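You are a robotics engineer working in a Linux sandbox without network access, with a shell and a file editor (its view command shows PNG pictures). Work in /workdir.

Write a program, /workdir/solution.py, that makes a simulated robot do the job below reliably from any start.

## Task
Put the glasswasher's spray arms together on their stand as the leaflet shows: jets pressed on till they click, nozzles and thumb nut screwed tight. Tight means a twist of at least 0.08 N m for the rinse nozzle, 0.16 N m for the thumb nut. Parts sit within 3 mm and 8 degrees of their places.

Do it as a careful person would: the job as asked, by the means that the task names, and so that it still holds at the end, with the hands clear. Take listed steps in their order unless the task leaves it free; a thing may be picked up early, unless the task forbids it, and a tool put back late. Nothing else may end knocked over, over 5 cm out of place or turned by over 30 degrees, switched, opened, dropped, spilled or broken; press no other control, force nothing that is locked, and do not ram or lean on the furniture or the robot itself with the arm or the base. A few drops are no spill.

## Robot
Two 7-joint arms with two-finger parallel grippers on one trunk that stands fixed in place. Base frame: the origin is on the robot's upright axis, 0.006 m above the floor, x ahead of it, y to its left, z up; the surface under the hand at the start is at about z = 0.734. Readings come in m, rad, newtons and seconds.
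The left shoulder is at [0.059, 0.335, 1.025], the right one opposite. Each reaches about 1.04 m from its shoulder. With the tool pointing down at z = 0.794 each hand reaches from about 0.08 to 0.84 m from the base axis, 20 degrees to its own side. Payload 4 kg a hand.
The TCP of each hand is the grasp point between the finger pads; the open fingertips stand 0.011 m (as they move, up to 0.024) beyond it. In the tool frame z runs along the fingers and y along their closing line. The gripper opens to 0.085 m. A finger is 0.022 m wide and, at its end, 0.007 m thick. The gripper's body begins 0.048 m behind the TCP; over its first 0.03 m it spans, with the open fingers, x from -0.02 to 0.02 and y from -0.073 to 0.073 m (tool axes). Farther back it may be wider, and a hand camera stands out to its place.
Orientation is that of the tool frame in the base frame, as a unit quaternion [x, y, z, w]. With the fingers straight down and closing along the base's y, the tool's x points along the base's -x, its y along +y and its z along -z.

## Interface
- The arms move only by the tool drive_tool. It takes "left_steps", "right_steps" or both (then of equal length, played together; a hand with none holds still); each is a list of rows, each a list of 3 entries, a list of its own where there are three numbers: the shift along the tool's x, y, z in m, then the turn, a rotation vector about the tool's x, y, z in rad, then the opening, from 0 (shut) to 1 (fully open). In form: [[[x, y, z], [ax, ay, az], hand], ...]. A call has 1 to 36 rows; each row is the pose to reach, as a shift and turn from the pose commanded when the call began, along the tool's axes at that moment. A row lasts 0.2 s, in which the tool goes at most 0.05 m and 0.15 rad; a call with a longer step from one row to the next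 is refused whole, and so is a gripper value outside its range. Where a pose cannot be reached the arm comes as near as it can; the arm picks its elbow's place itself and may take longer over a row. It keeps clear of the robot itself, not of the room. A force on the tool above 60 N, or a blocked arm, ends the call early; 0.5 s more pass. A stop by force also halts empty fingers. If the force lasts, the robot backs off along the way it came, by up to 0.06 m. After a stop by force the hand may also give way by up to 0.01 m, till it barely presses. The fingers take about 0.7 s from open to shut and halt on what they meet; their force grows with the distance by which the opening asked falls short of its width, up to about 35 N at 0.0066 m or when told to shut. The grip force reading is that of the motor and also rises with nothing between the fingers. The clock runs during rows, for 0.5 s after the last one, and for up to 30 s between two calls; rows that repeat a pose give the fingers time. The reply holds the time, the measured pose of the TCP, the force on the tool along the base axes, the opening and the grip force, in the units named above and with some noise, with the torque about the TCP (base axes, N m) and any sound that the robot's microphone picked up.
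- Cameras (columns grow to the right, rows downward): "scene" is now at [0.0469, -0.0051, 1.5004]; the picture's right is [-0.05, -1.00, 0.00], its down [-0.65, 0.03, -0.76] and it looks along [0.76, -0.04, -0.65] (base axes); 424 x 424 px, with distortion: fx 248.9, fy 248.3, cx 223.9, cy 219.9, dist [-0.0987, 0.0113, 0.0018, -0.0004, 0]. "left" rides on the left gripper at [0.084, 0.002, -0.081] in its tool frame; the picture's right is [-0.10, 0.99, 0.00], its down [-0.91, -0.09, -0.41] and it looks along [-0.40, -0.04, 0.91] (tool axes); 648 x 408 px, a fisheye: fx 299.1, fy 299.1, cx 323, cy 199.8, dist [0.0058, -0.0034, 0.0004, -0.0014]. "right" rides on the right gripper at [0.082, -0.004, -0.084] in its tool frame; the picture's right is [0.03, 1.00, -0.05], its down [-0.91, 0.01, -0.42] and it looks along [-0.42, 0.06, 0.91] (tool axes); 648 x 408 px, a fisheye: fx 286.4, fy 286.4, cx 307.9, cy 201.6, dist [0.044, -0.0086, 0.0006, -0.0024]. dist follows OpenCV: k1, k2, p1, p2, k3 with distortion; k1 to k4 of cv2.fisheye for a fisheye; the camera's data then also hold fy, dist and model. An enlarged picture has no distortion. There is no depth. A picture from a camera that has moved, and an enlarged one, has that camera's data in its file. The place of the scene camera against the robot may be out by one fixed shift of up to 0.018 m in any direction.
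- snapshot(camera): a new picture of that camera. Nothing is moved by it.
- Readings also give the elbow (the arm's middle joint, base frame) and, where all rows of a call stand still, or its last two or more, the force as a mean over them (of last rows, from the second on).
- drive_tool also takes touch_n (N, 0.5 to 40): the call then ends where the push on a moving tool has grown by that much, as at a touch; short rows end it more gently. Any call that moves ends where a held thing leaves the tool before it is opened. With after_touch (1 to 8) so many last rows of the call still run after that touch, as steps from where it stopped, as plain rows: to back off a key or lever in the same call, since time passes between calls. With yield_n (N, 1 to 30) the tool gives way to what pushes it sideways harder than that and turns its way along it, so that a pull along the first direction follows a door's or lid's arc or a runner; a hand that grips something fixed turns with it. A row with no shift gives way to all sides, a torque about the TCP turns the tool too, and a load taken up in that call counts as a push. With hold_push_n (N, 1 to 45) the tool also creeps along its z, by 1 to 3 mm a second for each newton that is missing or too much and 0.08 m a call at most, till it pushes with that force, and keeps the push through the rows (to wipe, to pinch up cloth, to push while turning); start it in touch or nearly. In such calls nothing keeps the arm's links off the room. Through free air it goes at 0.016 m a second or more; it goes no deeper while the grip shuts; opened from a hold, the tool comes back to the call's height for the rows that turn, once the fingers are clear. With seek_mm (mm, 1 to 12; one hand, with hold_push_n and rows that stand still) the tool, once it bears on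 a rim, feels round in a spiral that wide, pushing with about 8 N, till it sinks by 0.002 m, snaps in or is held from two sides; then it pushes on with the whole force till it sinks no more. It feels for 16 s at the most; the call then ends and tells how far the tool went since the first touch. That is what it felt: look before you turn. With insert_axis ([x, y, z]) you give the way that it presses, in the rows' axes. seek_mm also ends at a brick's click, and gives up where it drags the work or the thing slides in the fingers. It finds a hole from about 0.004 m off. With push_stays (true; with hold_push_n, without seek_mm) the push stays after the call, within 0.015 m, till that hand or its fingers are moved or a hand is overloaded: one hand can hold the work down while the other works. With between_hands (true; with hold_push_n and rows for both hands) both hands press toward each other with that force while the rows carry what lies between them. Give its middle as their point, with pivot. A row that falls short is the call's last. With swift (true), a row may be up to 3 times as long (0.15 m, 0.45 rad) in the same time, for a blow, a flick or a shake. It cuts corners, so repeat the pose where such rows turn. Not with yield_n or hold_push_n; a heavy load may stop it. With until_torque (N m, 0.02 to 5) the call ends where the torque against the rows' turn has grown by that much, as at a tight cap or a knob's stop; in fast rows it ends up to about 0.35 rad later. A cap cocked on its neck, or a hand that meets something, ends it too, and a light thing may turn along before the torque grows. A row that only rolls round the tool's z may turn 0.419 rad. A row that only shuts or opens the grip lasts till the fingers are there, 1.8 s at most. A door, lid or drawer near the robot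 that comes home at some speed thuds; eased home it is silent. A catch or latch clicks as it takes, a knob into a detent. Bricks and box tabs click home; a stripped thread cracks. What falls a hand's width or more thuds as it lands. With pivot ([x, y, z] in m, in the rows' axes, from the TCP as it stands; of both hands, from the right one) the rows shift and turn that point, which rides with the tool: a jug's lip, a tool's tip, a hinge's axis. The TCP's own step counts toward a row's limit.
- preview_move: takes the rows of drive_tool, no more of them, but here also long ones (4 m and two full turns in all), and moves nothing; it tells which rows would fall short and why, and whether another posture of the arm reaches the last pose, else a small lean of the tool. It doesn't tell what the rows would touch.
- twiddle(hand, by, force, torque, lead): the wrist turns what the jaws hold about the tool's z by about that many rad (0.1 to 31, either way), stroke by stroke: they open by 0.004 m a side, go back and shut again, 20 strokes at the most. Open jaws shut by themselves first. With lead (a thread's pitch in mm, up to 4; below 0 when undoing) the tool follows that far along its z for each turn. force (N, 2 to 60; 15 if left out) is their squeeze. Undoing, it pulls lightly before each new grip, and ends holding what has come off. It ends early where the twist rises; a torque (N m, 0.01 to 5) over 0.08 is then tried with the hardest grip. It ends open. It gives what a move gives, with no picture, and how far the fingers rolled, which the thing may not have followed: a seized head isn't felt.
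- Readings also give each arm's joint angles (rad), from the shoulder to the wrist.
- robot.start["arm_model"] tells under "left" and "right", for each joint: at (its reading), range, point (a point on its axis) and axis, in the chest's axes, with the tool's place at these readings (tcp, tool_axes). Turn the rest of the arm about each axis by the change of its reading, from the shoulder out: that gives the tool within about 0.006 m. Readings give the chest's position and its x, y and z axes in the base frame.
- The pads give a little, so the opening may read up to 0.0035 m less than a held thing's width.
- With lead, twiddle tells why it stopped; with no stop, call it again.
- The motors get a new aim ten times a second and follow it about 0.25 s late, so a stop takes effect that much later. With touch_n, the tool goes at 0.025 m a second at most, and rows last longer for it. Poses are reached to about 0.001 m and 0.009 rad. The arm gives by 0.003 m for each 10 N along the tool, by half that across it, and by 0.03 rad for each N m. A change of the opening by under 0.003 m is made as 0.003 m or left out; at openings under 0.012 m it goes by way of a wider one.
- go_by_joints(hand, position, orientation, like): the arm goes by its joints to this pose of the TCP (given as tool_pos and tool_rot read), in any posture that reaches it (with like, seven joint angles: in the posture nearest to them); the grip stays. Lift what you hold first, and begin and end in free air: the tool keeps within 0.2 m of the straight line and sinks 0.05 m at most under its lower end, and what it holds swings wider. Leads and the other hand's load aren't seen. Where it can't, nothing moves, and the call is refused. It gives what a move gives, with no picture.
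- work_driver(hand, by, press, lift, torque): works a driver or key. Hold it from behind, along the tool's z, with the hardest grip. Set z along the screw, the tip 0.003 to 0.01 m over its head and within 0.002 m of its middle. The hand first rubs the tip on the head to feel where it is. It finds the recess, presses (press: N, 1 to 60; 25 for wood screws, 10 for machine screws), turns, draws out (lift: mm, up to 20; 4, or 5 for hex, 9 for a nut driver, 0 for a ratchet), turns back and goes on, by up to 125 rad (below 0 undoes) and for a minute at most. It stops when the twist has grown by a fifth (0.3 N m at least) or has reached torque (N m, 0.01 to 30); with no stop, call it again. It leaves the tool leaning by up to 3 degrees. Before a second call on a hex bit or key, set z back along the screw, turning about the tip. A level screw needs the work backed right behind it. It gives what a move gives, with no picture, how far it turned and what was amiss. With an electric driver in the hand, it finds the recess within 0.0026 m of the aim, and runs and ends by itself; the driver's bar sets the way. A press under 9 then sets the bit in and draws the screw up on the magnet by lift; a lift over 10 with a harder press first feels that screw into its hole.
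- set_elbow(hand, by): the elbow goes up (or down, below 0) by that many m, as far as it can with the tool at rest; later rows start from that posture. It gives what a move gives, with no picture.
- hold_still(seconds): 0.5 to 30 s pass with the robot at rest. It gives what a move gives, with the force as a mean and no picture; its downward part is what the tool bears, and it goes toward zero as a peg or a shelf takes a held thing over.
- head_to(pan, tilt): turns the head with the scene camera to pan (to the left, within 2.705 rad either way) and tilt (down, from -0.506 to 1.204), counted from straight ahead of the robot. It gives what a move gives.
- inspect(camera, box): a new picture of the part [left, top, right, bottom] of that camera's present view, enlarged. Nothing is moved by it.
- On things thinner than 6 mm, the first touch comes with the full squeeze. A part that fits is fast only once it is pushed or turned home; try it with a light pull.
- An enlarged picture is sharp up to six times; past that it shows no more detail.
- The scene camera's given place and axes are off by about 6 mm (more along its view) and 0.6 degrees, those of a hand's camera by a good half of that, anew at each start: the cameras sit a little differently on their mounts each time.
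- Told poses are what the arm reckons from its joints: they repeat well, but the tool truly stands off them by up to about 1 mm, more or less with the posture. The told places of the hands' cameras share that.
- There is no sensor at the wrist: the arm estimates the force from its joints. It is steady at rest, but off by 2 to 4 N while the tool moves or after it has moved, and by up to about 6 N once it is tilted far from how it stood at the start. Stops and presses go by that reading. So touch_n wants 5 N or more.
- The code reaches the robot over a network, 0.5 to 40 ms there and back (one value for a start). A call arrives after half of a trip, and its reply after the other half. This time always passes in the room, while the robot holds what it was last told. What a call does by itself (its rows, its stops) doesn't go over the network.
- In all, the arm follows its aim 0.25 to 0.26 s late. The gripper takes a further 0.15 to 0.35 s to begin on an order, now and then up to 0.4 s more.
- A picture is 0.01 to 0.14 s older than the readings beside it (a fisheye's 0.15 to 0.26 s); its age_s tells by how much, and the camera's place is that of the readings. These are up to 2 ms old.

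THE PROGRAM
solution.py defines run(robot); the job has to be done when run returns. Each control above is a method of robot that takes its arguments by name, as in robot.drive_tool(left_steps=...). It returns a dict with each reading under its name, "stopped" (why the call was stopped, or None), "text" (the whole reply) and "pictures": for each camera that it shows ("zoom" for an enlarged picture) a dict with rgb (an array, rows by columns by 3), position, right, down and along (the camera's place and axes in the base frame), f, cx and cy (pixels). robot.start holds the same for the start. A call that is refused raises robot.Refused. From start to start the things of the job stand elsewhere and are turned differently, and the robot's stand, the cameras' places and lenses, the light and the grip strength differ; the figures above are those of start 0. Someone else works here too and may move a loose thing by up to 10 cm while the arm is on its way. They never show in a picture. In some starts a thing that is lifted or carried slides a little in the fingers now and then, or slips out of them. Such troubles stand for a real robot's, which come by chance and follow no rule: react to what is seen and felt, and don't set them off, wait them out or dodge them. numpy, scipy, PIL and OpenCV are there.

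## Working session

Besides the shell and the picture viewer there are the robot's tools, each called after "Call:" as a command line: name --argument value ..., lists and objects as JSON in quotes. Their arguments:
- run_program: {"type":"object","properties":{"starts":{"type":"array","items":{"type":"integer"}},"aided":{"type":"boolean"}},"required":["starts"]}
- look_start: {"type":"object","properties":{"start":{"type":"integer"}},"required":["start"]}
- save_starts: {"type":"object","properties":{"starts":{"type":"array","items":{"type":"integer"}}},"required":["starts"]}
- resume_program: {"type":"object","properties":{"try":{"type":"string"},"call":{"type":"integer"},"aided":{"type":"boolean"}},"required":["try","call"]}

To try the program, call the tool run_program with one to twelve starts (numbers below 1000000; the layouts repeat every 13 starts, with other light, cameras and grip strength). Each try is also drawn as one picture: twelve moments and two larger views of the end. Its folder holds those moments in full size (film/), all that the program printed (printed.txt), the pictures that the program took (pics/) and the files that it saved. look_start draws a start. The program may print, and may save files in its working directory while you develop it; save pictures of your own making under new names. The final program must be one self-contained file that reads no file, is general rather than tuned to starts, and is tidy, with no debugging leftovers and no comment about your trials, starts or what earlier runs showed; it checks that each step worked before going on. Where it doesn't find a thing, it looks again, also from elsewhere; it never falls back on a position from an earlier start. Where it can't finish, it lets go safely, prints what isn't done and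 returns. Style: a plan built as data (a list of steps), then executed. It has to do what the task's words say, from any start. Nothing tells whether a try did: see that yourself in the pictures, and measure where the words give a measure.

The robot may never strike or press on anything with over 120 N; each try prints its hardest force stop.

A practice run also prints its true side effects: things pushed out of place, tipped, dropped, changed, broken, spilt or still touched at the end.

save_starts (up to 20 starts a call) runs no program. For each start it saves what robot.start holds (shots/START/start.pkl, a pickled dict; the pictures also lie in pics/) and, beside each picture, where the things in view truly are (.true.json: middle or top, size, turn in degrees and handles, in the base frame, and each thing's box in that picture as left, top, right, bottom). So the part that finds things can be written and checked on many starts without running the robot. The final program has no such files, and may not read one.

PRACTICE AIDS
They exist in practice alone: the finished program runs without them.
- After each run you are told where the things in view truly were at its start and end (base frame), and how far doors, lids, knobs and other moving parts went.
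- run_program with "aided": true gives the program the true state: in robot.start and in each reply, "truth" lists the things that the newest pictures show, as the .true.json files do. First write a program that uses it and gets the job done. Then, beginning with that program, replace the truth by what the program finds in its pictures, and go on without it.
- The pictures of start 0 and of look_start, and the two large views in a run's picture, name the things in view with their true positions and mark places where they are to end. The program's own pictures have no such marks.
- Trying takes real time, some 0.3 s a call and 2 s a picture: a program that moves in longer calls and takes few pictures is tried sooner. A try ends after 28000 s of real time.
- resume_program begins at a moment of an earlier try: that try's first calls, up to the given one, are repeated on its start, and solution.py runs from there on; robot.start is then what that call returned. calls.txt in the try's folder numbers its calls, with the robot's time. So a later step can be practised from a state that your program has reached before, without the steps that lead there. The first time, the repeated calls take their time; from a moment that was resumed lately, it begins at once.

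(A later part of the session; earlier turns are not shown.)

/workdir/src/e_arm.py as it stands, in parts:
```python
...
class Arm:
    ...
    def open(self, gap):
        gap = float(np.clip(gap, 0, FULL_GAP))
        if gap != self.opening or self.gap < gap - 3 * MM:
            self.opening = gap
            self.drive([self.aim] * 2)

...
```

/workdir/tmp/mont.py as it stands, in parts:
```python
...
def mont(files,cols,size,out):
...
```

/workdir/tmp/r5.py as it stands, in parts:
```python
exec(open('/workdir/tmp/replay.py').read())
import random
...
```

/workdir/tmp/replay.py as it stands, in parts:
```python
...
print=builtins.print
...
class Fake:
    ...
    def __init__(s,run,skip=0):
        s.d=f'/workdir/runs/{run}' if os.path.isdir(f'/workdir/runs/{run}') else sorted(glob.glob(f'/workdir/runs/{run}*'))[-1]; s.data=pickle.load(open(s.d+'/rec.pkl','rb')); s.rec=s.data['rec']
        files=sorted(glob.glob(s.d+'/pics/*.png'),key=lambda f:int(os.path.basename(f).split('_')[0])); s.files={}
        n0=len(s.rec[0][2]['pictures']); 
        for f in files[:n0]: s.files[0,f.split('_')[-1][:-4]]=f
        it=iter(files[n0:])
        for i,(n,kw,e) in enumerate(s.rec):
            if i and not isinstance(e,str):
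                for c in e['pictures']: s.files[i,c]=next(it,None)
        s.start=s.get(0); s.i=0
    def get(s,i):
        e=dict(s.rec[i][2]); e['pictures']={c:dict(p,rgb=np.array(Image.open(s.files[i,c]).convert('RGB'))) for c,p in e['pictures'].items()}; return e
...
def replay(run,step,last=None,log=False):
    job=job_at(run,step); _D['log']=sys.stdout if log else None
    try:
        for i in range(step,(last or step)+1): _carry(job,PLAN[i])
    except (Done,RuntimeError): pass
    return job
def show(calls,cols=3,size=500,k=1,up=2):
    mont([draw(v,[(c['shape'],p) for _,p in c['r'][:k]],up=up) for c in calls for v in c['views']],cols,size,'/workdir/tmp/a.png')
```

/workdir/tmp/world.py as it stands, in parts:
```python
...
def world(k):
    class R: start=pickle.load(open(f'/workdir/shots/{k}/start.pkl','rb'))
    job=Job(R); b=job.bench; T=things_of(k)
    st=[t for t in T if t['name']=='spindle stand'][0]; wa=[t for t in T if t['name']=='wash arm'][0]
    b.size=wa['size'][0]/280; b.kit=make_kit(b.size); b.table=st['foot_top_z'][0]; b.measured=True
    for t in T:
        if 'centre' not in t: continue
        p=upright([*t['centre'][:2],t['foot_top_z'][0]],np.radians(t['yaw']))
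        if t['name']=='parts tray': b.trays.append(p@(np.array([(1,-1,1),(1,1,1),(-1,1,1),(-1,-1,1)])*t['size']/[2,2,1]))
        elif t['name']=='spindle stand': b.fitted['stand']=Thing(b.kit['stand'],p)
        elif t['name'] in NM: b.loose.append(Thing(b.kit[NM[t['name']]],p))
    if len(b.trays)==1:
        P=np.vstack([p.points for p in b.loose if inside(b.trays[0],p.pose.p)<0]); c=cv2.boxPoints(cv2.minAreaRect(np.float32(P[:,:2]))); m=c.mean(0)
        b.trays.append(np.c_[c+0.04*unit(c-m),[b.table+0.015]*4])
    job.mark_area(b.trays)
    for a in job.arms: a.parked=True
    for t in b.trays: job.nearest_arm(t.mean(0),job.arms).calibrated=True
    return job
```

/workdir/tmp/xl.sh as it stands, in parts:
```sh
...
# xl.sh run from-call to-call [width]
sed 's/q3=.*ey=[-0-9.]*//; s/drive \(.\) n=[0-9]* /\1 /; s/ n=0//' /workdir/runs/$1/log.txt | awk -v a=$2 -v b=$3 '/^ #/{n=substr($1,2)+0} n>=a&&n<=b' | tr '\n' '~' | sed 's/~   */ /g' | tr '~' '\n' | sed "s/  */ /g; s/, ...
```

Call:
run_program --starts '[41,48,47,27,29,30,31,32,36,37,38,39]' --aided true

```text
start 41: the program ran to its end; ended at 701 s after 582 calls; force stops 0; side effects: none; picture: runs/043_start41/film.png
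truly, at the start (base frame, m): spindle stand middle [0.699, -0.029, 0.809], turned -96.0 degrees; bearing bush middle [0.786, -0.261, 0.751], turned 75.0 degrees; wash arm middle [0.677, 0.295, 0.758], turned -180.0 degrees; spacer sleeve middle [0.78, -0.196, 0.759], turned 161.0 degrees; rinse arm middle [0.757, -0.384, 0.755], turned -162.0 degrees; bearing bush middle [0.644, -0.327, 0.751], turned 173.0 degrees; wash jet middle [0.732, 0.211, 0.753], turned -114.0 degrees; wash jet middle [0.664, 0.201, 0.753], turned -167.0 degrees; wash jet middle [0.658, 0.124, 0.753], turned 74.0 degrees; wash jet middle [0.755, 0.113, 0.753], turned -55.0 degrees; rinse nozzle middle [0.693, -0.198, 0.755], turned 6.0 degrees; rinse nozzle middle [0.719, -0.267, 0.755], turned 52.0 degrees; thumb nut middle [0.614, -0.203, 0.754], turned 109.0 degrees; parts tray middle [0.694, 0.22, 0.747], turned -94.0 degrees; parts tray middle [0.753, -0.29, 0.747], turned -79.0 degrees
truly, at the end (base frame, m): spindle stand middle [0.699, -0.029, 0.809], turned -96.0 degrees; bearing bush middle [0.786, -0.261, 0.751], turned 75.0 degrees; wash arm middle [0.662, 0.039, 0.773], turned 90.0 degrees; spacer sleeve middle [0.78, -0.196, 0.759], turned 161.0 degrees; rinse arm middle [0.757, -0.384, 0.755], turned -162.0 degrees; bearing bush middle [0.699, -0.029, 0.768], turned -163.0 degrees; wash jet middle [0.732, 0.211, 0.753], turned -114.0 degrees; wash jet middle [0.664, 0.201, 0.753], turned -167.0 degrees; wash jet middle [0.655, 0.124, 0.753], turned 78.0 degrees; wash jet middle [0.755, 0.113, 0.753], turned -55.0 degrees; rinse nozzle middle [0.693, -0.198, 0.755], turned 6.0 degrees; rinse nozzle middle [0.719, -0.267, 0.755], turned 52.0 degrees; thumb nut middle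 [0.614, -0.203, 0.754], turned 109.0 degrees
DROP step 5 u 0.90 height 160 from stand 76
put on the wash arm: the wash arm is no longer between the fingers
put on the wash arm: not found: jet
put on the wash arm: not found: jet
put on the wash arm: not found: jet
put on the wash arm: not found: jet
put on the wash arm: not found: jet
put on the wash arm: not found: jet
Not done: put on the wash arm; click on jet 1; click on jet 2; click on jet 3; click on jet 4; put on the sleeve; put on the rinse arm; put on nozzle 1; put on nozzle 2; screw nozzle 1 tight; screw nozzle 2 tight; put on the upper bush; put on the thumb nut; screw the thumb nut tight; set the arms as the leaflet shows

start 48: the program ran to its end; ended at 326 s after 185 calls; force stops 0; side effects: none; picture: runs/043_start48/film.png
truly, at the start (base frame, m): spindle stand middle [0.568, -0.441, 0.808], turned -153.0 degrees; bearing bush middle [0.308, -0.529, 0.75], turned -92.0 degrees; wash arm middle [0.836, -0.176, 0.757], turned 126.0 degrees; spacer sleeve middle [0.421, -0.673, 0.758], turned 140.0 degrees; rinse arm middle [0.277, -0.725, 0.754], turned 141.0 degrees; bearing bush middle [0.248, -0.599, 0.75], turned 55.0 degrees; wash jet middle [0.761, -0.234, 0.752], turned -30.0 degrees; wash jet middle [0.713, -0.27, 0.752], turned -96.0 degrees; wash jet middle [0.759, -0.307, 0.752], turned 161.0 degrees; rinse nozzle middle [0.347, -0.596, 0.754], turned -46.0 degrees; rinse nozzle middle [0.338, -0.653, 0.754], turned 2.0 degrees; thumb nut middle [0.373, -0.692, 0.753], turned 158.0 degrees; glasswasher arm set leaflet middle [0.653, -0.775, 0.872], turned -134.0 degrees; parts tray middle [0.334, -0.679, 0.746], turned -131.0 degrees
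truly, at the end (base frame, m): spindle stand middle [0.568, -0.441, 0.808], turned -153.0 degrees; bearing bush middle [0.308, -0.529, 0.75], turned -92.0 degrees; wash arm middle [0.836, -0.176, 0.757], turned 126.0 degrees; spacer sleeve middle [0.421, -0.674, 0.758], turned 140.0 degrees; rinse arm middle [0.277, -0.725, 0.754], turned 141.0 degrees; bearing bush middle [0.31, -0.577, 0.75], turned 91.0 degrees; wash jet middle [0.835, -0.283, 0.752], turned -44.0 degrees; wash jet middle [0.761, -0.234, 0.752], turned -30.0 degrees; wash jet middle [0.713, -0.27, 0.752], turned -96.0 degrees; wash jet middle [0.759, -0.307, 0.752], turned 161.0 degrees; rinse nozzle middle [0.348, -0.597, 0.754], turned -47.0 degrees; rinse nozzle middle [0.338, -0.653, 0.754], turned 2.0 degrees; thumb nut middle [0.373, -0.692, 0.753], turned 158.0 degrees; parts tray middle [0.334, -0.679, 0.746], turned -131.0 degrees
put on the lower bush: the bush is no longer between the fingers
put on the lower bush: the fingers met something on their way down
put on the lower bush: the fingers met something on their way down
put on the lower bush: the fingers met something on their way down
put on the lower bush: the fingers met something on their way down
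put on the lower bush: the fingers met something on their way down
put on the lower bush: the fingers met something on their way down
Not done: put on the lower bush; put on the wash arm; click on jet 1; click on jet 2; click on jet 3; click on jet 4; put on the sleeve; put on the rinse arm; put on nozzle 1; put on nozzle 2; screw nozzle 1 tight; screw nozzle 2 tight; put on the upper bush; put on the thumb nut; screw the thumb nut tight; set the arms as the leaflet shows

start 47: the program ran to its end; ended at 1060 s after 836 calls; force stops 0; side effects: spray bush was dropped, not set down; picture: runs/043_start47/film.png
truly, at the start (base frame, m): spindle stand middle [0.632, -0.458, 0.816], turned -121.0 degrees; bearing bush middle [0.326, -0.554, 0.76], turned 180.0 degrees; wash arm middle [0.834, -0.162, 0.766], turned 146.0 degrees; spacer sleeve middle [0.446, -0.627, 0.768], turned 122.0 degrees; rinse arm middle [0.318, -0.724, 0.764], turned 162.0 degrees; bearing bush middle [0.405, -0.698, 0.76], turned 115.0 degrees; wash jet middle [0.805, -0.271, 0.762], turned -43.0 degrees; wash jet middle [0.348, -0.643, 0.762], turned 55.0 degrees; wash jet middle [0.377, -0.572, 0.762], turned -118.0 degrees; wash jet middle [0.78, -0.297, 0.762], turned -126.0 degrees; rinse nozzle middle [0.748, -0.17, 0.763], turned 153.0 degrees; thumb nut middle [0.281, -0.606, 0.763], turned -39.0 degrees; parts tray middle [0.375, -0.667, 0.756], turned -125.0 degrees
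truly, at the end (base frame, m): spindle stand middle [0.632, -0.458, 0.816], turned -121.0 degrees; bearing bush middle [0.632, -0.458, 0.777], turned -62.0 degrees; wash arm middle [0.632, -0.457, 0.797], turned -123.0 degrees; spacer sleeve middle [0.632, -0.458, 0.821], turned 89.0 degrees; rinse arm middle [0.632, -0.458, 0.847], turned 149.0 degrees; bearing bush middle [0.49, -0.596, 0.767], turned 125.0 degrees; wash jet middle [0.567, -0.555, 0.811], turned -109.0 degrees; wash jet middle [0.696, -0.359, 0.811], turned 99.0 degrees; wash jet middle [0.667, -0.404, 0.811], turned -86.0 degrees; wash jet middle [0.597, -0.51, 0.811], turned -140.0 degrees; rinse nozzle middle [0.691, -0.464, 0.774], turned -82.0 degrees; rinse nozzle middle [0.748, -0.17, 0.763], turned 153.0 degrees; thumb nut middle [0.281, -0.606, 0.763], turned -39.0 degrees; parts tray middle [0.375, -0.667, 0.756], turned -125.0 degrees
DROP step 4 u 0.43 height 83 from stand 193
put on the lower bush: the bush is no longer between the fingers
DROP step 9 u 0.69 height 155 from stand 22
click on jet 4: the jet is no longer between the fingers
DROP step 12 u 0.84 height 123 from stand 59
put on nozzle 1: the nozzle is no longer between the fingers
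put on nozzle 1: not found: nozzle
put on nozzle 1: not found: nozzle
put on nozzle 1: not found: nozzle
put on nozzle 1: not found: nozzle
put on nozzle 1: not found: nozzle
put on nozzle 1: not found: nozzle
Not done: put on nozzle 1; put on nozzle 2; screw nozzle 1 tight; screw nozzle 2 tight; put on the upper bush; put on the thumb nut; screw the thumb nut tight; set the arms as the leaflet shows

start 27: the program ran to its end; ended at 746 s after 650 calls; force stops 0; side effects: none; picture: runs/043_start27/film.png
truly, at the start (base frame, m): spindle stand middle [0.724, -0.079, 0.812], turned -85.0 degrees; bearing bush middle [0.556, -0.307, 0.759], turned 52.0 degrees; wash arm middle [0.679, 0.3, 0.765], turned 169.0 degrees; spacer sleeve middle [0.727, -0.329, 0.767], turned -76.0 degrees; rinse arm middle [0.694, -0.472, 0.763], turned -172.0 degrees; bearing bush middle [0.554, -0.382, 0.759], turned -163.0 degrees; wash jet middle [0.763, 0.207, 0.761], turned -121.0 degrees; wash jet middle [0.671, -0.36, 0.761], turned -62.0 degrees; wash jet middle [0.648, 0.17, 0.761], turned 170.0 degrees; wash jet middle [0.758, 0.141, 0.761], turned 121.0 degrees; rinse nozzle middle [0.658, -0.294, 0.762], turned -162.0 degrees; rinse nozzle middle [0.633, 0.232, 0.762], turned -63.0 degrees; thumb nut middle [0.717, -0.388, 0.762], turned -127.0 degrees; parts tray middle [0.694, 0.234, 0.756], turned -94.0 degrees; parts tray middle [0.68, -0.388, 0.756], turned -84.0 degrees
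truly, at the end (base frame, m): spindle stand middle [0.724, -0.079, 0.812], turned -85.0 degrees; bearing bush middle [0.723, -0.079, 0.775], turned 88.0 degrees; wash arm middle [0.724, -0.079, 0.794], turned 95.0 degrees; spacer sleeve middle [0.727, -0.329, 0.767], turned -76.0 degrees; rinse arm middle [0.694, -0.472, 0.763], turned -172.0 degrees; bearing bush middle [0.554, -0.382, 0.759], turned -163.0 degrees; wash jet middle [0.763, 0.207, 0.761], turned -121.0 degrees; wash jet middle [0.689, -0.13, 0.771], turned -86.0 degrees; wash jet middle [0.648, 0.17, 0.761], turned 170.0 degrees; wash jet middle [0.758, 0.141, 0.761], turned 121.0 degrees; rinse nozzle middle [0.658, -0.294, 0.762], turned -162.0 degrees; rinse nozzle middle [0.633, 0.232, 0.762], turned -63.0 degrees; thumb nut middle [0.717, -0.388, 0.762], turned -127.0 degrees
calibrate the hand cameras: the bush is not where it was seen
DROP step 6 u 0.83 height 72 from stand 122
click on jet 1: the jet is no longer between the fingers
click on jet 1: not found: jet
click on jet 1: not found: jet
click on jet 1: not found: jet
click on jet 1: not found: jet
click on jet 1: not found: jet
click on jet 1: not found: jet
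Not done: click on jet 1; click on jet 2; click on jet 3; click on jet 4; put on the sleeve; put on the rinse arm; put on nozzle 1; put on nozzle 2; screw nozzle 1 tight; screw nozzle 2 tight; put on the upper bush; put on the thumb nut; screw the thumb nut tight; set the arms as the leaflet shows

start 29: the program ran to its end; ended at 872 s after 502 calls; force stops 0; side effects: none; picture: runs/043_start29/film.png
truly, at the start (base frame, m): spindle stand middle [0.726, -0.132, 0.816], turned -104.0 degrees; bearing bush middle [0.763, -0.37, 0.758], turned -75.0 degrees; wash arm middle [0.699, 0.249, 0.764], turned -158.0 degrees; spacer sleeve middle [0.751, -0.295, 0.766], turned -79.0 degrees; rinse arm middle [0.685, -0.453, 0.762], turned -163.0 degrees; bearing bush middle [0.572, -0.381, 0.758], turned 18.0 degrees; wash jet middle [0.754, 0.162, 0.76], turned -138.0 degrees; wash jet middle [0.641, 0.174, 0.76], turned 94.0 degrees; wash jet middle [0.66, -0.29, 0.76], turned -46.0 degrees; wash jet middle [0.783, 0.104, 0.76], turned -23.0 degrees; rinse nozzle middle [0.683, 0.087, 0.761], turned -134.0 degrees; rinse nozzle middle [0.654, -0.38, 0.761], turned 88.0 degrees; thumb nut middle [0.56, -0.328, 0.761], turned 61.0 degrees; parts tray middle [0.687, -0.391, 0.753], turned -88.0 degrees; parts tray middle [0.704, 0.187, 0.753], turned -87.0 degrees
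truly, at the end (base frame, m): spindle stand middle [0.726, -0.132, 0.816], turned -104.0 degrees; bearing bush middle [0.763, -0.37, 0.758], turned -75.0 degrees; wash arm middle [0.68, -0.108, 0.773], turned -161.0 degrees; spacer sleeve middle [0.751, -0.295, 0.766], turned -79.0 degrees; rinse arm middle [0.685, -0.453, 0.762], turned -163.0 degrees; bearing bush middle [0.726, -0.133, 0.775], turned 85.0 degrees; wash jet middle [0.754, 0.162, 0.76], turned -138.0 degrees; wash jet middle [0.641, 0.174, 0.76], turned 94.0 degrees; wash jet middle [0.66, -0.29, 0.76], turned -46.0 degrees; wash jet middle [0.783, 0.104, 0.76], turned -23.0 degrees; rinse nozzle middle [0.683, 0.087, 0.761], turned -134.0 degrees; rinse nozzle middle [0.654, -0.38, 0.761], turned 88.0 degrees; thumb nut middle [0.56, -0.328, 0.761], turned 61.0 degrees
DROP step 5 u 0.79 height 161 from stand 45
put on the wash arm: the wash arm is no longer between the fingers
put on the wash arm: the wash arm is not where it was seen
put on the wash arm: not found: wash arm
put on the wash arm: not found: wash arm
put on the wash arm: not found: wash arm
put on the wash arm: not found: wash arm
put on the wash arm: not found: wash arm
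Not done: put on the wash arm; click on jet 1; click on jet 2; click on jet 3; click on jet 4; put on the sleeve; put on the rinse arm; put on nozzle 1; put on nozzle 2; screw nozzle 1 tight; screw nozzle 2 tight; put on the upper bush; put on the thumb nut; screw the thumb nut tight; set the arms as the leaflet shows

start 30: the program ran to its end; ended at 1565 s after 776 calls; force stops 0; side effects: none; picture: runs/043_start30/film.png
truly, at the start (base frame, m): spindle stand middle [0.687, -0.054, 0.795], turned -105.0 degrees; bearing bush middle [0.606, -0.309, 0.741], turned -108.0 degrees; wash arm middle [0.651, 0.363, 0.747], turned 168.0 degrees; spacer sleeve middle [0.782, -0.233, 0.748], turned -94.0 degrees; rinse arm middle [0.696, -0.418, 0.745], turned -172.0 degrees; bearing bush middle [0.79, -0.322, 0.741], turned 117.0 degrees; wash jet middle [0.729, 0.288, 0.743], turned 176.0 degrees; wash jet middle [0.644, 0.277, 0.743], turned -27.0 degrees; wash jet middle [0.704, -0.23, 0.743], turned 47.0 degrees; wash jet middle [0.651, 0.243, 0.743], turned 158.0 degrees; rinse nozzle middle [0.702, -0.318, 0.744], turned -124.0 degrees; rinse nozzle middle [0.755, 0.237, 0.744], turned -82.0 degrees; thumb nut middle [0.596, -0.232, 0.744], turned -4.0 degrees; parts tray middle [0.672, 0.312, 0.737], turned -81.0 degrees
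truly, at the end (base frame, m): spindle stand middle [0.687, -0.054, 0.795], turned -105.0 degrees; bearing bush middle [0.687, -0.054, 0.757], turned -92.0 degrees; wash arm middle [0.686, -0.054, 0.776], turned 76.0 degrees; spacer sleeve middle [0.687, -0.054, 0.801], turned -118.0 degrees; rinse arm middle [0.687, -0.054, 0.825], turned 164.0 degrees; bearing bush middle [0.686, -0.054, 0.841], turned 55.0 degrees; wash jet middle [0.658, -0.165, 0.79], turned 129.0 degrees; wash jet middle [0.715, 0.057, 0.79], turned 45.0 degrees; wash jet middle [0.671, -0.114, 0.79], turned -28.0 degrees; wash jet middle [0.702, 0.006, 0.79], turned 7.0 degrees; rinse nozzle middle [0.774, -0.079, 0.838], turned 1.0 degrees; rinse nozzle middle [0.6, -0.029, 0.838], turned 105.0 degrees; thumb nut middle [0.687, -0.054, 0.858], turned 151.0 degrees; parts tray middle [0.672, 0.312, 0.737], turned -81.0 degrees
DROP step 6 u 0.16 height 45 from stand 277
click on jet 1: the jet is no longer between the fingers
DROP step 8 u 0.84 height 71 from stand 145
click on jet 3: the jet is no longer between the fingers
DROP step 12 u 0.21 height 46 from stand 225
put on nozzle 1: the nozzle is no longer between the fingers
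DROP step 13 u 0.29 height 57 from stand 227
put on nozzle 2: the nozzle is no longer between the fingers
screw nozzle 1 tight: the rinse arm cannot be made out on the stand
DROP step 16 u 0.37 height 70 from stand 195
put on the upper bush: the bush is no longer between the fingers
The spray arms are assembled.

start 31: the program ran to its end; ended at 1920 s after 1039 calls; force stops 0; side effects: none; picture: runs/043_start31/film.png
truly, at the start (base frame, m): spindle stand middle [0.715, 0.01, 0.815], turned -116.0 degrees; bearing bush middle [0.744, -0.304, 0.76], turned -177.0 degrees; wash arm middle [0.693, 0.401, 0.766], turned -179.0 degrees; spacer sleeve middle [0.743, -0.249, 0.768], turned -36.0 degrees; rinse arm middle [0.671, -0.402, 0.764], turned 179.0 degrees; bearing bush middle [0.593, -0.321, 0.76], turned 163.0 degrees; wash jet middle [0.766, 0.305, 0.762], turned -108.0 degrees; wash jet middle [0.668, 0.269, 0.762], turned 126.0 degrees; wash jet middle [0.648, 0.228, 0.762], turned 131.0 degrees; wash jet middle [0.661, -0.328, 0.762], turned 23.0 degrees; rinse nozzle middle [0.681, -0.227, 0.764], turned -7.0 degrees; rinse nozzle middle [0.758, 0.2, 0.764], turned -11.0 degrees; thumb nut middle [0.57, -0.215, 0.763], turned -39.0 degrees; parts tray middle [0.692, -0.314, 0.757], turned -92.0 degrees; parts tray middle [0.699, 0.314, 0.757], turned -88.0 degrees
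truly, at the end (base frame, m): spindle stand middle [0.716, 0.009, 0.815], turned -116.0 degrees; bearing bush middle [0.716, 0.01, 0.862], turned -160.0 degrees; wash arm middle [0.716, 0.009, 0.796], turned 63.0 degrees; spacer sleeve middle [0.715, 0.009, 0.821], turned 6.0 degrees; rinse arm middle [0.716, 0.009, 0.846], turned 152.0 degrees; bearing bush middle [0.716, 0.009, 0.776], turned -152.0 degrees; wash jet middle [0.745, 0.065, 0.81], turned -113.0 degrees; wash jet middle [0.662, -0.094, 0.81], turned 65.0 degrees; wash jet middle [0.769, 0.112, 0.81], turned -32.0 degrees; wash jet middle [0.687, -0.047, 0.81], turned 24.0 degrees; rinse nozzle middle [0.635, 0.053, 0.859], turned 47.0 degrees; rinse nozzle middle [0.797, -0.035, 0.859], turned 61.0 degrees; thumb nut middle [0.716, 0.009, 0.879], turned -51.0 degrees
DROP step 6 u 0.74 height 66 from stand 86
click on jet 1: the jet is no longer between the fingers
DROP step 8 u 0.34 height 45 from stand 230
click on jet 3: the jet is no longer between the fingers
DROP step 12 u 0.67 height 100 from stand 104
put on nozzle 1: the nozzle is no longer between the fingers
put on nozzle 2: the nozzle is not where it was seen
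DROP step 13 u 0.83 height 117 from stand 140
put on nozzle 2: the nozzle is no longer between the fingers
DROP step 17 u 0.58 height 102 from stand 141
put on the thumb nut: the nut is no longer between the fingers
The spray arms are assembled.

start 32: the program ran to its end; ended at 1137 s after 700 calls; force stops 0; side effects: spray nozzle was dropped, not set down; picture: runs/043_start32/film.png
truly, at the start (base frame, m): spindle stand middle [0.721, -0.096, 0.812], turned -104.0 degrees; bearing bush middle [0.608, -0.265, 0.755], turned 136.0 degrees; wash arm middle [0.745, 0.321, 0.761], turned 177.0 degrees; spacer sleeve middle [0.779, -0.279, 0.763], turned 143.0 degrees; rinse arm middle [0.702, -0.455, 0.759], turned -17.0 degrees; bearing bush middle [0.574, -0.344, 0.755], turned 22.0 degrees; wash jet middle [0.776, 0.183, 0.757], turned 38.0 degrees; wash jet middle [0.68, 0.204, 0.757], turned 150.0 degrees; wash jet middle [0.648, 0.143, 0.757], turned -47.0 degrees; wash jet middle [0.79, 0.132, 0.757], turned -93.0 degrees; rinse nozzle middle [0.652, -0.301, 0.758], turned 34.0 degrees; rinse nozzle middle [0.667, -0.366, 0.758], turned -19.0 degrees; thumb nut middle [0.734, -0.371, 0.758], turned 137.0 degrees; parts tray middle [0.731, 0.22, 0.751], turned -101.0 degrees; parts tray middle [0.695, -0.382, 0.751], turned -97.0 degrees
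truly, at the end (base frame, m): spindle stand middle [0.721, -0.096, 0.812], turned -104.0 degrees; bearing bush middle [0.608, -0.265, 0.755], turned 136.0 degrees; wash arm middle [0.721, -0.096, 0.792], turned 75.0 degrees; spacer sleeve middle [0.721, -0.097, 0.818], turned 129.0 degrees; rinse arm middle [0.721, -0.096, 0.844], turned -16.0 degrees; bearing bush middle [0.721, -0.097, 0.772], turned 69.0 degrees; wash jet middle [0.705, -0.159, 0.807], turned 20.0 degrees; wash jet middle [0.691, -0.211, 0.807], turned 119.0 degrees; wash jet middle [0.752, 0.019, 0.807], turned 120.0 degrees; wash jet middle [0.738, -0.034, 0.807], turned -103.0 degrees; rinse nozzle middle [0.736, -0.201, 0.755], turned 161.0 degrees; rinse nozzle middle [0.813, -0.122, 0.856], turned 0.0 degrees; thumb nut middle [0.734, -0.371, 0.758], turned 137.0 degrees
DROP step 6 u 0.66 height 122 from stand 60
click on jet 1: the jet is no longer between the fingers
click on jet 2: the fingers shut to 0 mm on something 18 mm wide
DROP step 8 u 0.25 height 40 from stand 212
click on jet 3: the jet is no longer between the fingers
DROP step 12 u 0.54 height 95 from stand 110
put on nozzle 1: the nozzle is no longer between the fingers
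put on nozzle 2: no hand can get at the part
put on nozzle 2: no hand can get at the part
put on nozzle 2: no hand can get at the part
put on nozzle 2: no hand can get at the part
put on nozzle 2: no hand can get at the part
put on nozzle 2: no hand can get at the part
put on nozzle 2: no hand can get at the part
Not done: put on nozzle 2; screw nozzle 1 tight; screw nozzle 2 tight; put on the upper bush; put on the thumb nut; screw the thumb nut tight; set the arms as the leaflet shows

start 36: the program ran to its end; ended at 1476 s after 713 calls; force stops 0; side effects: none; picture: runs/043_start36/film.png
truly, at the start (base frame, m): spindle stand middle [0.606, -0.483, 0.811], turned -96.0 degrees; bearing bush middle [0.306, -0.553, 0.755], turned 7.0 degrees; wash arm middle [0.854, -0.155, 0.761], turned 166.0 degrees; spacer sleeve middle [0.48, -0.628, 0.763], turned -60.0 degrees; rinse arm middle [0.327, -0.739, 0.759], turned 153.0 degrees; bearing bush middle [0.445, -0.697, 0.755], turned 103.0 degrees; wash jet middle [0.726, -0.238, 0.757], turned -38.0 degrees; wash jet middle [0.75, -0.185, 0.757], turned -94.0 degrees; wash jet middle [0.347, -0.657, 0.757], turned 39.0 degrees; wash jet middle [0.385, -0.593, 0.757], turned 41.0 degrees; rinse nozzle middle [0.82, -0.276, 0.758], turned -92.0 degrees; rinse nozzle middle [0.869, -0.226, 0.758], turned 95.0 degrees; thumb nut middle [0.302, -0.613, 0.758], turned -35.0 degrees; parts tray middle [0.811, -0.2, 0.751], turned -120.0 degrees; parts tray middle [0.381, -0.679, 0.751], turned -122.0 degrees
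truly, at the end (base frame, m): spindle stand middle [0.606, -0.484, 0.811], turned -96.0 degrees; bearing bush middle [0.606, -0.484, 0.857], turned 89.0 degrees; wash arm middle [0.606, -0.483, 0.791], turned 84.0 degrees; spacer sleeve middle [0.606, -0.484, 0.816], turned -109.0 degrees; rinse arm middle [0.606, -0.484, 0.842], turned 174.0 degrees; wash jet middle [0.613, -0.42, 0.806], turned -89.0 degrees; wash jet middle [0.619, -0.367, 0.806], turned -101.0 degrees; wash jet middle [0.593, -0.599, 0.806], turned 47.0 degrees; wash jet middle [0.599, -0.546, 0.806], turned 168.0 degrees; rinse nozzle middle [0.698, -0.493, 0.855], turned -134.0 degrees; rinse nozzle middle [0.514, -0.475, 0.855], turned -54.0 degrees; thumb nut middle [0.606, -0.484, 0.875], turned 13.0 degrees; parts tray middle [0.381, -0.679, 0.751], turned -122.0 degrees
DROP step 6 u 0.68 height 65 from stand 140
click on jet 1: the jet is no longer between the fingers
DROP step 9 u 0.13 height 31 from stand 317
click on jet 4: the jet is no longer between the fingers
DROP step 11 u 0.70 height 118 from stand 131
put on the rinse arm: the rinse arm is no longer between the fingers
DROP step 13 u 0.43 height 72 from stand 186
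put on nozzle 2: the nozzle is no longer between the fingers
DROP step 16 u 0.44 height 82 from stand 206
put on the upper bush: the bush is no longer between the fingers
The spray arms are assembled.

start 37: the program ran to its end; ended at 554 s after 313 calls; force stops 0; side effects: none; picture: runs/043_start37/film.png
truly, at the start (base frame, m): spindle stand middle [0.707, -0.096, 0.811], turned -95.0 degrees; bearing bush middle [0.519, -0.38, 0.755], turned -100.0 degrees; wash arm middle [0.699, 0.233, 0.761], turned -20.0 degrees; spacer sleeve middle [0.681, -0.335, 0.763], turned -3.0 degrees; rinse arm middle [0.625, -0.508, 0.759], turned -177.0 degrees; bearing bush middle [0.671, -0.412, 0.755], turned 157.0 degrees; wash jet middle [0.742, 0.148, 0.757], turned 22.0 degrees; wash jet middle [0.667, 0.168, 0.757], turned 156.0 degrees; wash jet middle [0.633, -0.415, 0.757], turned -41.0 degrees; wash jet middle [0.657, 0.092, 0.757], turned 106.0 degrees; rinse nozzle middle [0.609, -0.331, 0.758], turned -129.0 degrees; rinse nozzle middle [0.767, 0.048, 0.758], turned 165.0 degrees; thumb nut middle [0.539, -0.425, 0.758], turned 59.0 degrees; parts tray middle [0.711, 0.158, 0.751], turned -93.0 degrees; parts tray middle [0.635, -0.435, 0.751], turned -86.0 degrees
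truly, at the end (base frame, m): spindle stand middle [0.707, -0.096, 0.811], turned -95.0 degrees; bearing bush middle [0.706, -0.096, 0.772], turned -1.0 degrees; wash arm middle [0.665, -0.054, 0.772], turned -94.0 degrees; spacer sleeve middle [0.681, -0.335, 0.763], turned -3.0 degrees; rinse arm middle [0.625, -0.508, 0.759], turned -177.0 degrees; bearing bush middle [0.671, -0.412, 0.755], turned 157.0 degrees; wash jet middle [0.742, 0.148, 0.757], turned 22.0 degrees; wash jet middle [0.667, 0.168, 0.757], turned 156.0 degrees; wash jet middle [0.633, -0.415, 0.757], turned -41.0 degrees; wash jet middle [0.657, 0.092, 0.757], turned 106.0 degrees; rinse nozzle middle [0.609, -0.331, 0.758], turned -129.0 degrees; rinse nozzle middle [0.767, 0.048, 0.758], turned 165.0 degrees; thumb nut middle [0.539, -0.425, 0.758], turned 59.0 degrees; parts tray middle [0.635, -0.435, 0.751], turned -86.0 degrees
put on the wash arm: the wash arm is not where it was seen
DROP step 5 u 0.99 height 155 from stand 57
put on the wash arm: the wash arm is no longer between the fingers
put on the wash arm: not found: wash arm
put on the wash arm: the wash arm is not where it was seen
put on the wash arm: the wash arm is not where it was seen
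put on the wash arm: the wash arm is not where it was seen
put on the wash arm: the wash arm is not where it was seen
Not done: put on the wash arm; click on jet 1; click on jet 2; click on jet 3; click on jet 4; put on the sleeve; put on the rinse arm; put on nozzle 1; put on nozzle 2; screw nozzle 1 tight; screw nozzle 2 tight; put on the upper bush; put on the thumb nut; screw the thumb nut tight; set the arms as the leaflet shows

start 38: the program ran to its end; ended at 1715 s after 897 calls; force stops 0; side effects: none; picture: runs/043_start38/film.png
truly, at the start (base frame, m): spindle stand middle [0.72, -0.136, 0.804], turned -116.0 degrees; bearing bush middle [0.558, -0.362, 0.747], turned 103.0 degrees; wash arm middle [0.7, 0.218, 0.754], turned -167.0 degrees; spacer sleeve middle [0.757, -0.325, 0.755], turned -144.0 degrees; rinse arm middle [0.624, -0.499, 0.751], turned -3.0 degrees; bearing bush middle [0.713, -0.409, 0.747], turned -29.0 degrees; wash jet middle [0.646, -0.326, 0.749], turned 116.0 degrees; wash jet middle [0.663, 0.111, 0.749], turned 62.0 degrees; wash jet middle [0.627, -0.381, 0.749], turned 14.0 degrees; wash jet middle [0.784, 0.041, 0.749], turned 170.0 degrees; rinse nozzle middle [0.784, 0.143, 0.751], turned -112.0 degrees; rinse nozzle middle [0.693, 0.068, 0.751], turned -49.0 degrees; thumb nut middle [0.545, -0.303, 0.75], turned 155.0 degrees; parts tray middle [0.662, -0.407, 0.743], turned -103.0 degrees; parts tray middle [0.728, 0.135, 0.743], turned -88.0 degrees
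truly, at the end (base frame, m): spindle stand middle [0.72, -0.136, 0.804], turned -116.0 degrees; bearing bush middle [0.72, -0.136, 0.764], turned 58.0 degrees; wash arm middle [0.72, -0.136, 0.785], turned -116.0 degrees; spacer sleeve middle [0.72, -0.136, 0.81], turned -176.0 degrees; rinse arm middle [0.72, -0.136, 0.836], turned -29.0 degrees; bearing bush middle [0.72, -0.136, 0.852], turned -12.0 degrees; wash jet middle [0.749, -0.077, 0.799], turned 149.0 degrees; wash jet middle [0.691, -0.194, 0.799], turned 35.0 degrees; wash jet middle [0.773, -0.028, 0.799], turned 21.0 degrees; wash jet middle [0.667, -0.243, 0.799], turned -159.0 degrees; rinse nozzle middle [0.637, -0.09, 0.85], turned 113.0 degrees; rinse nozzle middle [0.803, -0.183, 0.85], turned 162.0 degrees; thumb nut middle [0.72, -0.136, 0.87], turned 171.0 degrees; parts tray middle [0.662, -0.407, 0.743], turned -103.0 degrees
DROP step 4 u 0.17 height 51 from stand 251
put on the lower bush: the bush is no longer between the fingers
DROP step 9 u 0.17 height 81 from stand 173
click on jet 4: the jet is no longer between the fingers
DROP step 10 u 0.91 height 158 from stand 37
put on the sleeve: the sleeve is no longer between the fingers
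DROP step 13 u 0.36 height 66 from stand 206
put on nozzle 2: the nozzle is no longer between the fingers
DROP step 17 u 0.69 height 122 from stand 116
put on the thumb nut: the nut is no longer between the fingers
The spray arms are assembled.

start 39: the program ran to its end; ended at 884 s after 517 calls; force stops 0; side effects: none; picture: runs/043_start39/film.png
truly, at the start (base frame, m): spindle stand middle [0.729, -0.067, 0.806], turned -69.0 degrees; bearing bush middle [0.573, -0.329, 0.745], turned -89.0 degrees; wash arm middle [0.743, 0.354, 0.752], turned -10.0 degrees; spacer sleeve middle [0.744, -0.363, 0.754], turned 157.0 degrees; rinse arm middle [0.677, -0.484, 0.749], turned -16.0 degrees; bearing bush middle [0.548, -0.384, 0.745], turned 11.0 degrees; wash jet middle [0.791, 0.259, 0.747], turned 75.0 degrees; wash jet middle [0.689, 0.273, 0.747], turned -137.0 degrees; wash jet middle [0.675, 0.203, 0.747], turned 87.0 degrees; wash jet middle [0.776, 0.178, 0.747], turned 176.0 degrees; rinse nozzle middle [0.655, -0.345, 0.749], turned 145.0 degrees; rinse nozzle middle [0.632, -0.388, 0.749], turned -6.0 degrees; thumb nut middle [0.718, -0.422, 0.748], turned -159.0 degrees; parts tray middle [0.736, 0.269, 0.741], turned -93.0 degrees
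truly, at the end (base frame, m): spindle stand middle [0.729, -0.067, 0.806], turned -69.0 degrees; bearing bush middle [0.729, -0.067, 0.763], turned -21.0 degrees; wash arm middle [0.751, -0.011, 0.764], turned -66.0 degrees; spacer sleeve middle [0.744, -0.363, 0.754], turned 157.0 degrees; rinse arm middle [0.677, -0.484, 0.749], turned -16.0 degrees; bearing bush middle [0.548, -0.384, 0.745], turned 11.0 degrees; wash jet middle [0.791, 0.259, 0.747], turned 75.0 degrees; wash jet middle [0.689, 0.273, 0.747], turned -137.0 degrees; wash jet middle [0.675, 0.203, 0.747], turned 87.0 degrees; wash jet middle [0.776, 0.178, 0.747], turned 176.0 degrees; rinse nozzle middle [0.655, -0.345, 0.749], turned 145.0 degrees; rinse nozzle middle [0.632, -0.388, 0.749], turned -6.0 degrees; thumb nut middle [0.718, -0.422, 0.748], turned -159.0 degrees
DROP step 5 u 0.94 height 165 from stand 58
put on the wash arm: the wash arm is no longer between the fingers
put on the wash arm: no hand can get at the part
put on the wash arm: not found: wash arm
put on the wash arm: no hand can get at the part
put on the wash arm: no hand can get at the part
put on the wash arm: not found: wash arm
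put on the wash arm: no hand can get at the part
Not done: put on the wash arm; click on jet 1; click on jet 2; click on jet 3; click on jet 4; put on the sleeve; put on the rinse arm; put on nozzle 1; put on nozzle 2; screw nozzle 1 tight; screw nozzle 2 tight; put on the upper bush; put on the thumb nut; screw the thumb nut tight; set the arms as the leaflet shows
```

```bash
cd /workdir && cp -r src old/src_043; cat tmp/lg.sh tmp/xl.sh; cat > tmp/last.py <<'E'
exec(open('/workdir/tmp/replay.py').read())
import re
ims=[]
for s in sys.argv[2:]:
    f=Fake(f'{sys.argv[1]}_start{s}'); t=open(f.d+'/log.txt').read()
    n=int(re.findall(r'#(\d+) inspect[^\n]*\n +search track ',t)[-1]); e=f.get(n)
    im=e['pictures']['zoom']['rgb'].copy(); cv2.putText(im,f'{s}#{n}',(5,40),0,1.3,(255,0,0),3); ims.append(im)
    print(s,[(x['name'],x['tilt'],x['foot_top_z']) for x in e['truth'] if x['tilt']>4.5 or x['name']=='wash arm'])
mont(ims,4,380,'/workdir/tmp/a.png')
E
python3 tmp/last.py 043 41 29 37 39 27 47 32 48
```

```text
#!/bin/bash
# lg.sh [run prefix] from-step to-step [all]
d=/workdir/runs/$1; [ -d $d ] || d=$(ls -d /workdir/runs/$1* | tail -1)
awk -v a=$2 -v b=${3:-99} '/^== /{s=($2=="end")?s:$2} s>=a&&s<=b' $d/log.txt | if [ -z "$4" ]; then grep -v "^ #[0-9]* \(drive\|go_by\|inspect\|snapshot\)[^{]*$"; else cat; fi | sed 's/stopped in row/stop/; s/(\(left\|right\) hand)//; s/the force on the tool changed by as much as was asked.*/touch/; s/  */ /g' | cut -c1-200
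#!/bin/bash
# xl.sh run from-call to-call [width]
sed 's/q3=.*ey=[-0-9.]*//; s/drive \(.\) n=[0-9]* /\1 /; s/ n=0//' /workdir/runs/$1/log.txt | awk -v a=$2 -v b=$3 '/^ #/{n=substr($1,2)+0} n>=a&&n<=b' | tr '\n' '~' | sed 's/~   */ /g' | tr '~' '\n' | sed "s/  */ /g; s/, /,/g; s/[(')]//g; s/stopped in row.*asked.*measured one/TOUCH /; s/search [a-z_]* //g; s/ t=[0-9]* p=/ /" | cut -c1-${4:-170}
41 [('wash arm', 2, [0.755, 0.792])]
29 [('wash arm', 177, [0.753, 0.794])]
37 [('wash arm', 0, [0.759, 0.785])]
39 [('wash arm', 0, [0.749, 0.778])]
27 [('wash arm', 0, [0.781, 0.806])]
47 [('wash arm', 0, [0.783, 0.81]), ('bearing bush', 29, [0.751, 0.782])]
32 [('wash arm', 0, [0.779, 0.806]), ('rinse nozzle', 145, [0.739, 0.77])]
48 [('wash arm', 0, [0.743, 0.77])]
```

View /workdir/tmp/a.png

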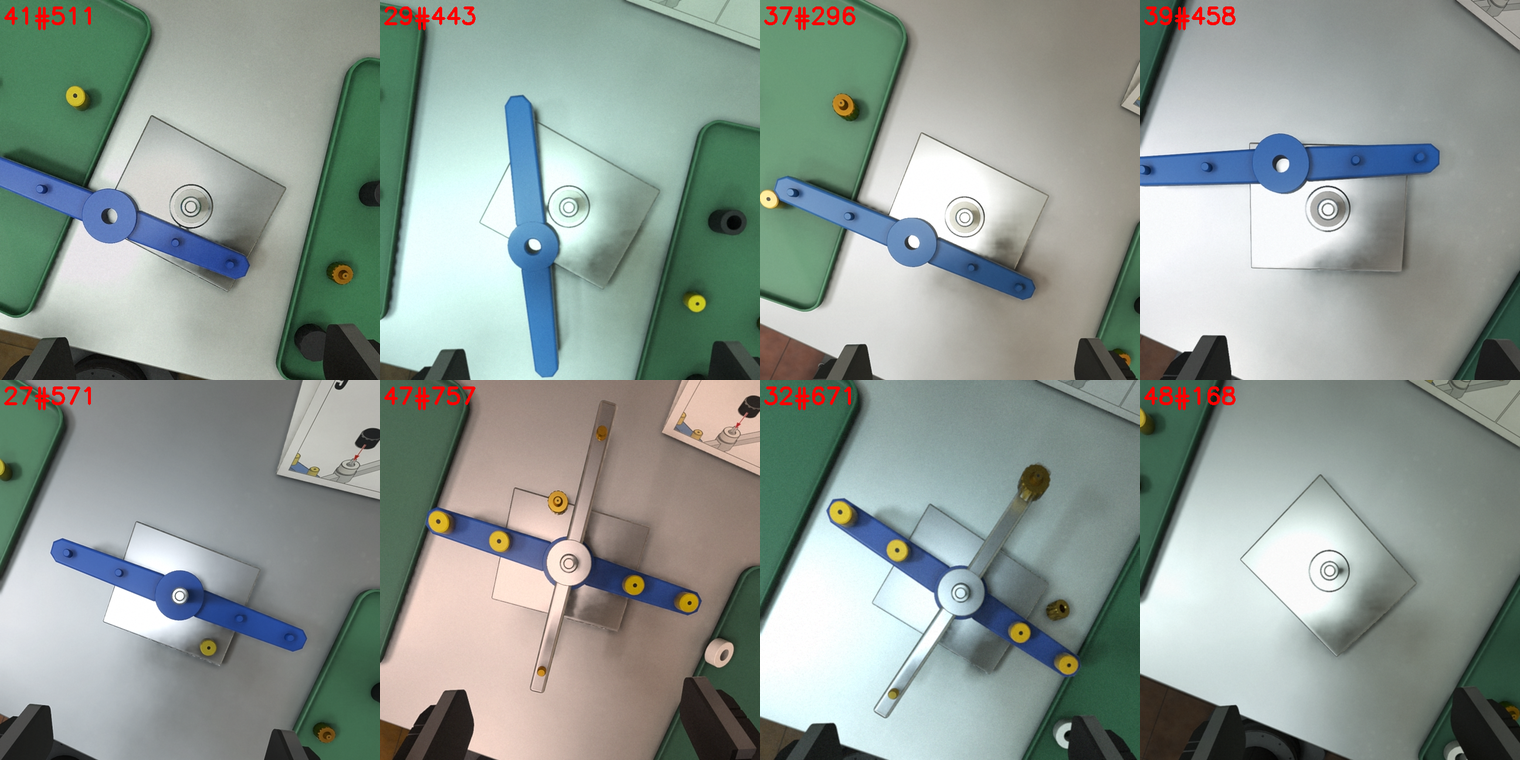

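```bash
cd /workdir && for s in 27 47; do echo == $s; awk '/DROP step (6|12)/{f=1} f' runs/043_start$s/log.txt | grep -E "identify|!!" | head -14 | cut -c1-170; done; echo == 48; grep -nE "identify|!!|choose_grasp|check_loose|stop" runs/043_start48/log.txt | awk '/choose_grasp/{f=1} f' | head -22 | cut -c1-220
```

```text
== 27
!! DROP step 6 u 0.83 height 72 from stand 122
!! click on jet 1: the jet is no longer between the fingers
    identify 0.78 nozzle err[-1.2 0.6 0.5] tilt 0.0/0 [657 -293 763] | jet.0:.20 jet3.1:.27 noz.0:.78 noz3.1:.52
    identify 0.00 jet err[-189.3 -387.7 -14.3] tilt 0.0/0 [500 -518 757] | jet.0:.00 jet3.1:.00 jet.5:.00 jet1.6:.00
    identify 0.00 jet err[-176.4 -114.8 -4.3] tilt 180.0/0 [472 55 757] | jet.0:.00 jet3.1:.00 jet.5:.00 jet1.6:.00
    identify 0.00 jet err[32.5 125.9 -14.4] tilt 0.0/0 [722 -4 757] | jet.0:.00 jet3.1:.00 jet.5:.00 jet1.6:.00
    identify 0.10 jet err[-235.3 86.6 -14.5] tilt 90.0/0 [454 -43 757] | jet.0:.04 jet3.1:.05 jet.5:.06 jet1.6:.10
    identify 0.00 jet err[37.3 -40.7 -14.4] tilt 0.0/0 [726 -171 757] | jet.0:.00 jet3.1:.00 jet.5:.00 jet1.6:.00
    identify 0.00 jet err[35.9 -28.8 -14.3] tilt 0.0/0 [725 -159 757] | jet.0:.00 jet3.1:.00 jet.5:.00 jet1.6:.00
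    identify 0.00 jet err[45.9 -19.3 -14.3] tilt 0.0/0 [735 -149 757] | jet.0:.00 jet3.1:.00 jet.5:.00 jet1.6:.00
    identify 0.00 jet err[-141.4 -17.9 -4.3] tilt 0.0/0 [507 152 757] | jet.0:.00 jet3.1:.00 jet.5:.00 jet1.6:.00
    identify 0.33 jet err[-72.5 212.5 -4.2] tilt 90.0/0 [691 419 757] | jet.0:.11 jet3.1:.13 jet.5:.17 jet1.6:.33
    identify 0.02 jet err[-201.8 -369.3 -14.4] tilt 180.0/0 [487 -499 757] | jet.0:.01 jet3.1:.02 jet.5:.00 jet1.6:.00
    identify 0.00 jet err[306.8 -188.2 -14.3] tilt 0.0/0 [996 -318 757] | jet.0:.00 jet3.1:.00 jet.5:.00 jet1.6:.00
== 47
!! DROP step 12 u 0.84 height 123 from stand 59
!! put on nozzle 1: the nozzle is no longer between the fingers
    identify 0.00 nozzle err[-172.9 83.1 -3.6] tilt 0.0/0 [575 -87 759] | noz.0:.00 noz3.1:.00 noz.5:.00 noz1.6:.00 noz2.5:.00
    identify 0.39 nozzle err[200.1 167.1 -3.8] tilt 90.0/0 [948 -3 759] | noz.0:.12 noz3.1:.12 noz.5:.14 noz1.6:.39 noz2.5:.15
    identify 0.01 nozzle err[-177.1 40.1 -14.5] tilt 180.0/0 [514 -424 759] | noz.0:.00 noz3.1:.01 noz.5:.00 noz1.6:.00 noz2.5:.00
    identify 0.05 nozzle err[-151.2 -132.2 -14.6] tilt 0.0/0 [540 -596 759] | noz.0:.05 noz3.1:.00 noz.5:.00 noz1.6:.00 noz2.5:.00
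    identify 0.00 nozzle err[-134.9 -102.8 -14.6] tilt 0.0/0 [556 -567 759] | noz.0:.00 noz3.1:.00 noz.5:.00 noz1.6:.00 noz2.5:.00
    identify 0.00 nozzle err[10.7 108.0 -14.6] tilt 0.0/0 [702 -356 759] | noz.0:.00 noz3.1:.00 noz.5:.00 noz1.6:.00 noz2.5:.00
    identify 0.07 nozzle err[-564.1 -177.2 -14.8] tilt 90.0/0 [127 -641 759] | noz.0:.00 noz3.1:.00 noz.5:.00 noz1.6:.07 noz2.5:.00
    identify 0.03 nozzle err[-332.3 92.8 -14.5] tilt 180.0/0 [359 -371 760] | noz.0:.00 noz3.1:.03 noz.5:.00 noz1.6:.00 noz2.5:.01
    identify 0.00 nozzle err[-95.4 -85.2 -14.6] tilt 0.0/0 [596 -549 759] | noz.0:.00 noz3.1:.00 noz.5:.00 noz1.6:.00 noz2.5:.00
    identify 0.00 nozzle err[-151.8 139.8 -3.5] tilt 0.0/0 [596 -30 759] | noz.0:.00 noz3.1:.00 noz.5:.00 noz1.6:.00 noz2.5:.00
    identify 0.00 nozzle err[-141.4 152.0 -3.6] tilt 0.0/0 [607 -18 759] | noz.0:.00 noz3.1:.00 noz.5:.00 noz1.6:.00 noz2.5:.00
    identify 0.09 nozzle err[-188.4 224.6 -3.7] tilt 90.0/0 [560 55 759] | noz.0:.00 noz3.1:.01 noz.5:.02 noz1.6:.09 noz2.5:.00
== 48
110:    choose_grasp 22.1 right lean 0.54->0.54 at [-14 0 29] twist -1.98->0.41 stretch 0.413->0.368 tilt 0.0->0.0
111:    choose_grasp 9.1 right lean 0.66->0.66 at [-9 0 28] twist -1.95->0.67 stretch 0.438->0.383 tilt 0.0->0.0
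116:      search check_loose [0.90 0.90]
117:    check_loose bush err[-0.2 -0.1 0.2] tilt 0.0/0
122: #62 drive r n=33 t=103 p=[325.4 -564.8 826.1] F=[-3 2 2] gap=0.0 q3=0.13 q4=2.13 q7=-2.6 ey=-0.36   stopped in row 12 (right hand): the held thing left the tool; the commanded pose is now th
123:!! put on the lower bush: the bush is no longer between the fingers
140:    identify 0.77 nozzle err[-0.1 1.0 0.3] tilt 0.0/0 [338 -652 754] | noz.0:.77 noz3.1:.40
142:    identify 0.74 nozzle err[-0.1 0.1 0.3] tilt 0.0/0 [347 -596 754] | noz.0:.74 noz3.1:.45
144:    identify 0.74 bush err[-0.9 0.5 0.6] tilt 0.0/0 [307 -529 751] | bus.0:.74
146:    identify 0.73 bush err[-0.3 0.7 0.7] tilt 0.0/0 [310 -576 751] | bus.0:.73
147:    choose_grasp 22.3 right lean 0.54->0.54 at [-14 0 29] twist -1.98->0.45 stretch 0.412->0.372 tilt 0.0->0.0
148:    choose_grasp 9.8 right lean 0.66->0.66 at [-9 0 28] twist -1.34->0.71 stretch 0.357->0.389 tilt 0.0->0.0
153:      search check_loose [0.91 0.91]
154:    check_loose bush err[-0.3 0.4 0.4] tilt 0.0/0
156: #82 drive r n=9 t=138 p=[314.9 -568.6 775.9] F=[-1 1 4] gap=44.5 q3=0.25 q4=2.17 q7=-2.7 ey=-0.35 {'touch_n': 8}  stopped in row 9 (right hand): the force on the tool changed by as much as was asked; the 
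157:!! put on the lower bush: the fingers met something on their way down
174:    identify 0.77 nozzle err[-0.2 0.8 0.3] tilt 0.0/0 [338 -652 754] | noz.0:.77 noz3.1:.43
176:    identify 0.78 bush err[-1.1 0.2 0.7] tilt 0.0/0 [307 -529 751] | bus.0:.78
178:    identify 0.74 nozzle err[-0.6 0.6 0.4] tilt 0.0/0 [347 -596 754] | noz.0:.74 noz3.1:.43
180:    identify 0.76 bush err[-0.5 0.5 0.7] tilt 0.0/0 [309 -576 751] | bus.0:.76
181:    choose_grasp 22.2 right lean 0.54->0.54 at [-14 0 29] twist -1.98->0.45 stretch 0.412->0.371 tilt 0.0->0.0
182:    choose_grasp 9.2 right lean 0.66->0.66 at [-9 0 28] twist -1.34->0.71 stretch 0.357->0.389 tilt 0.0->0.0
```

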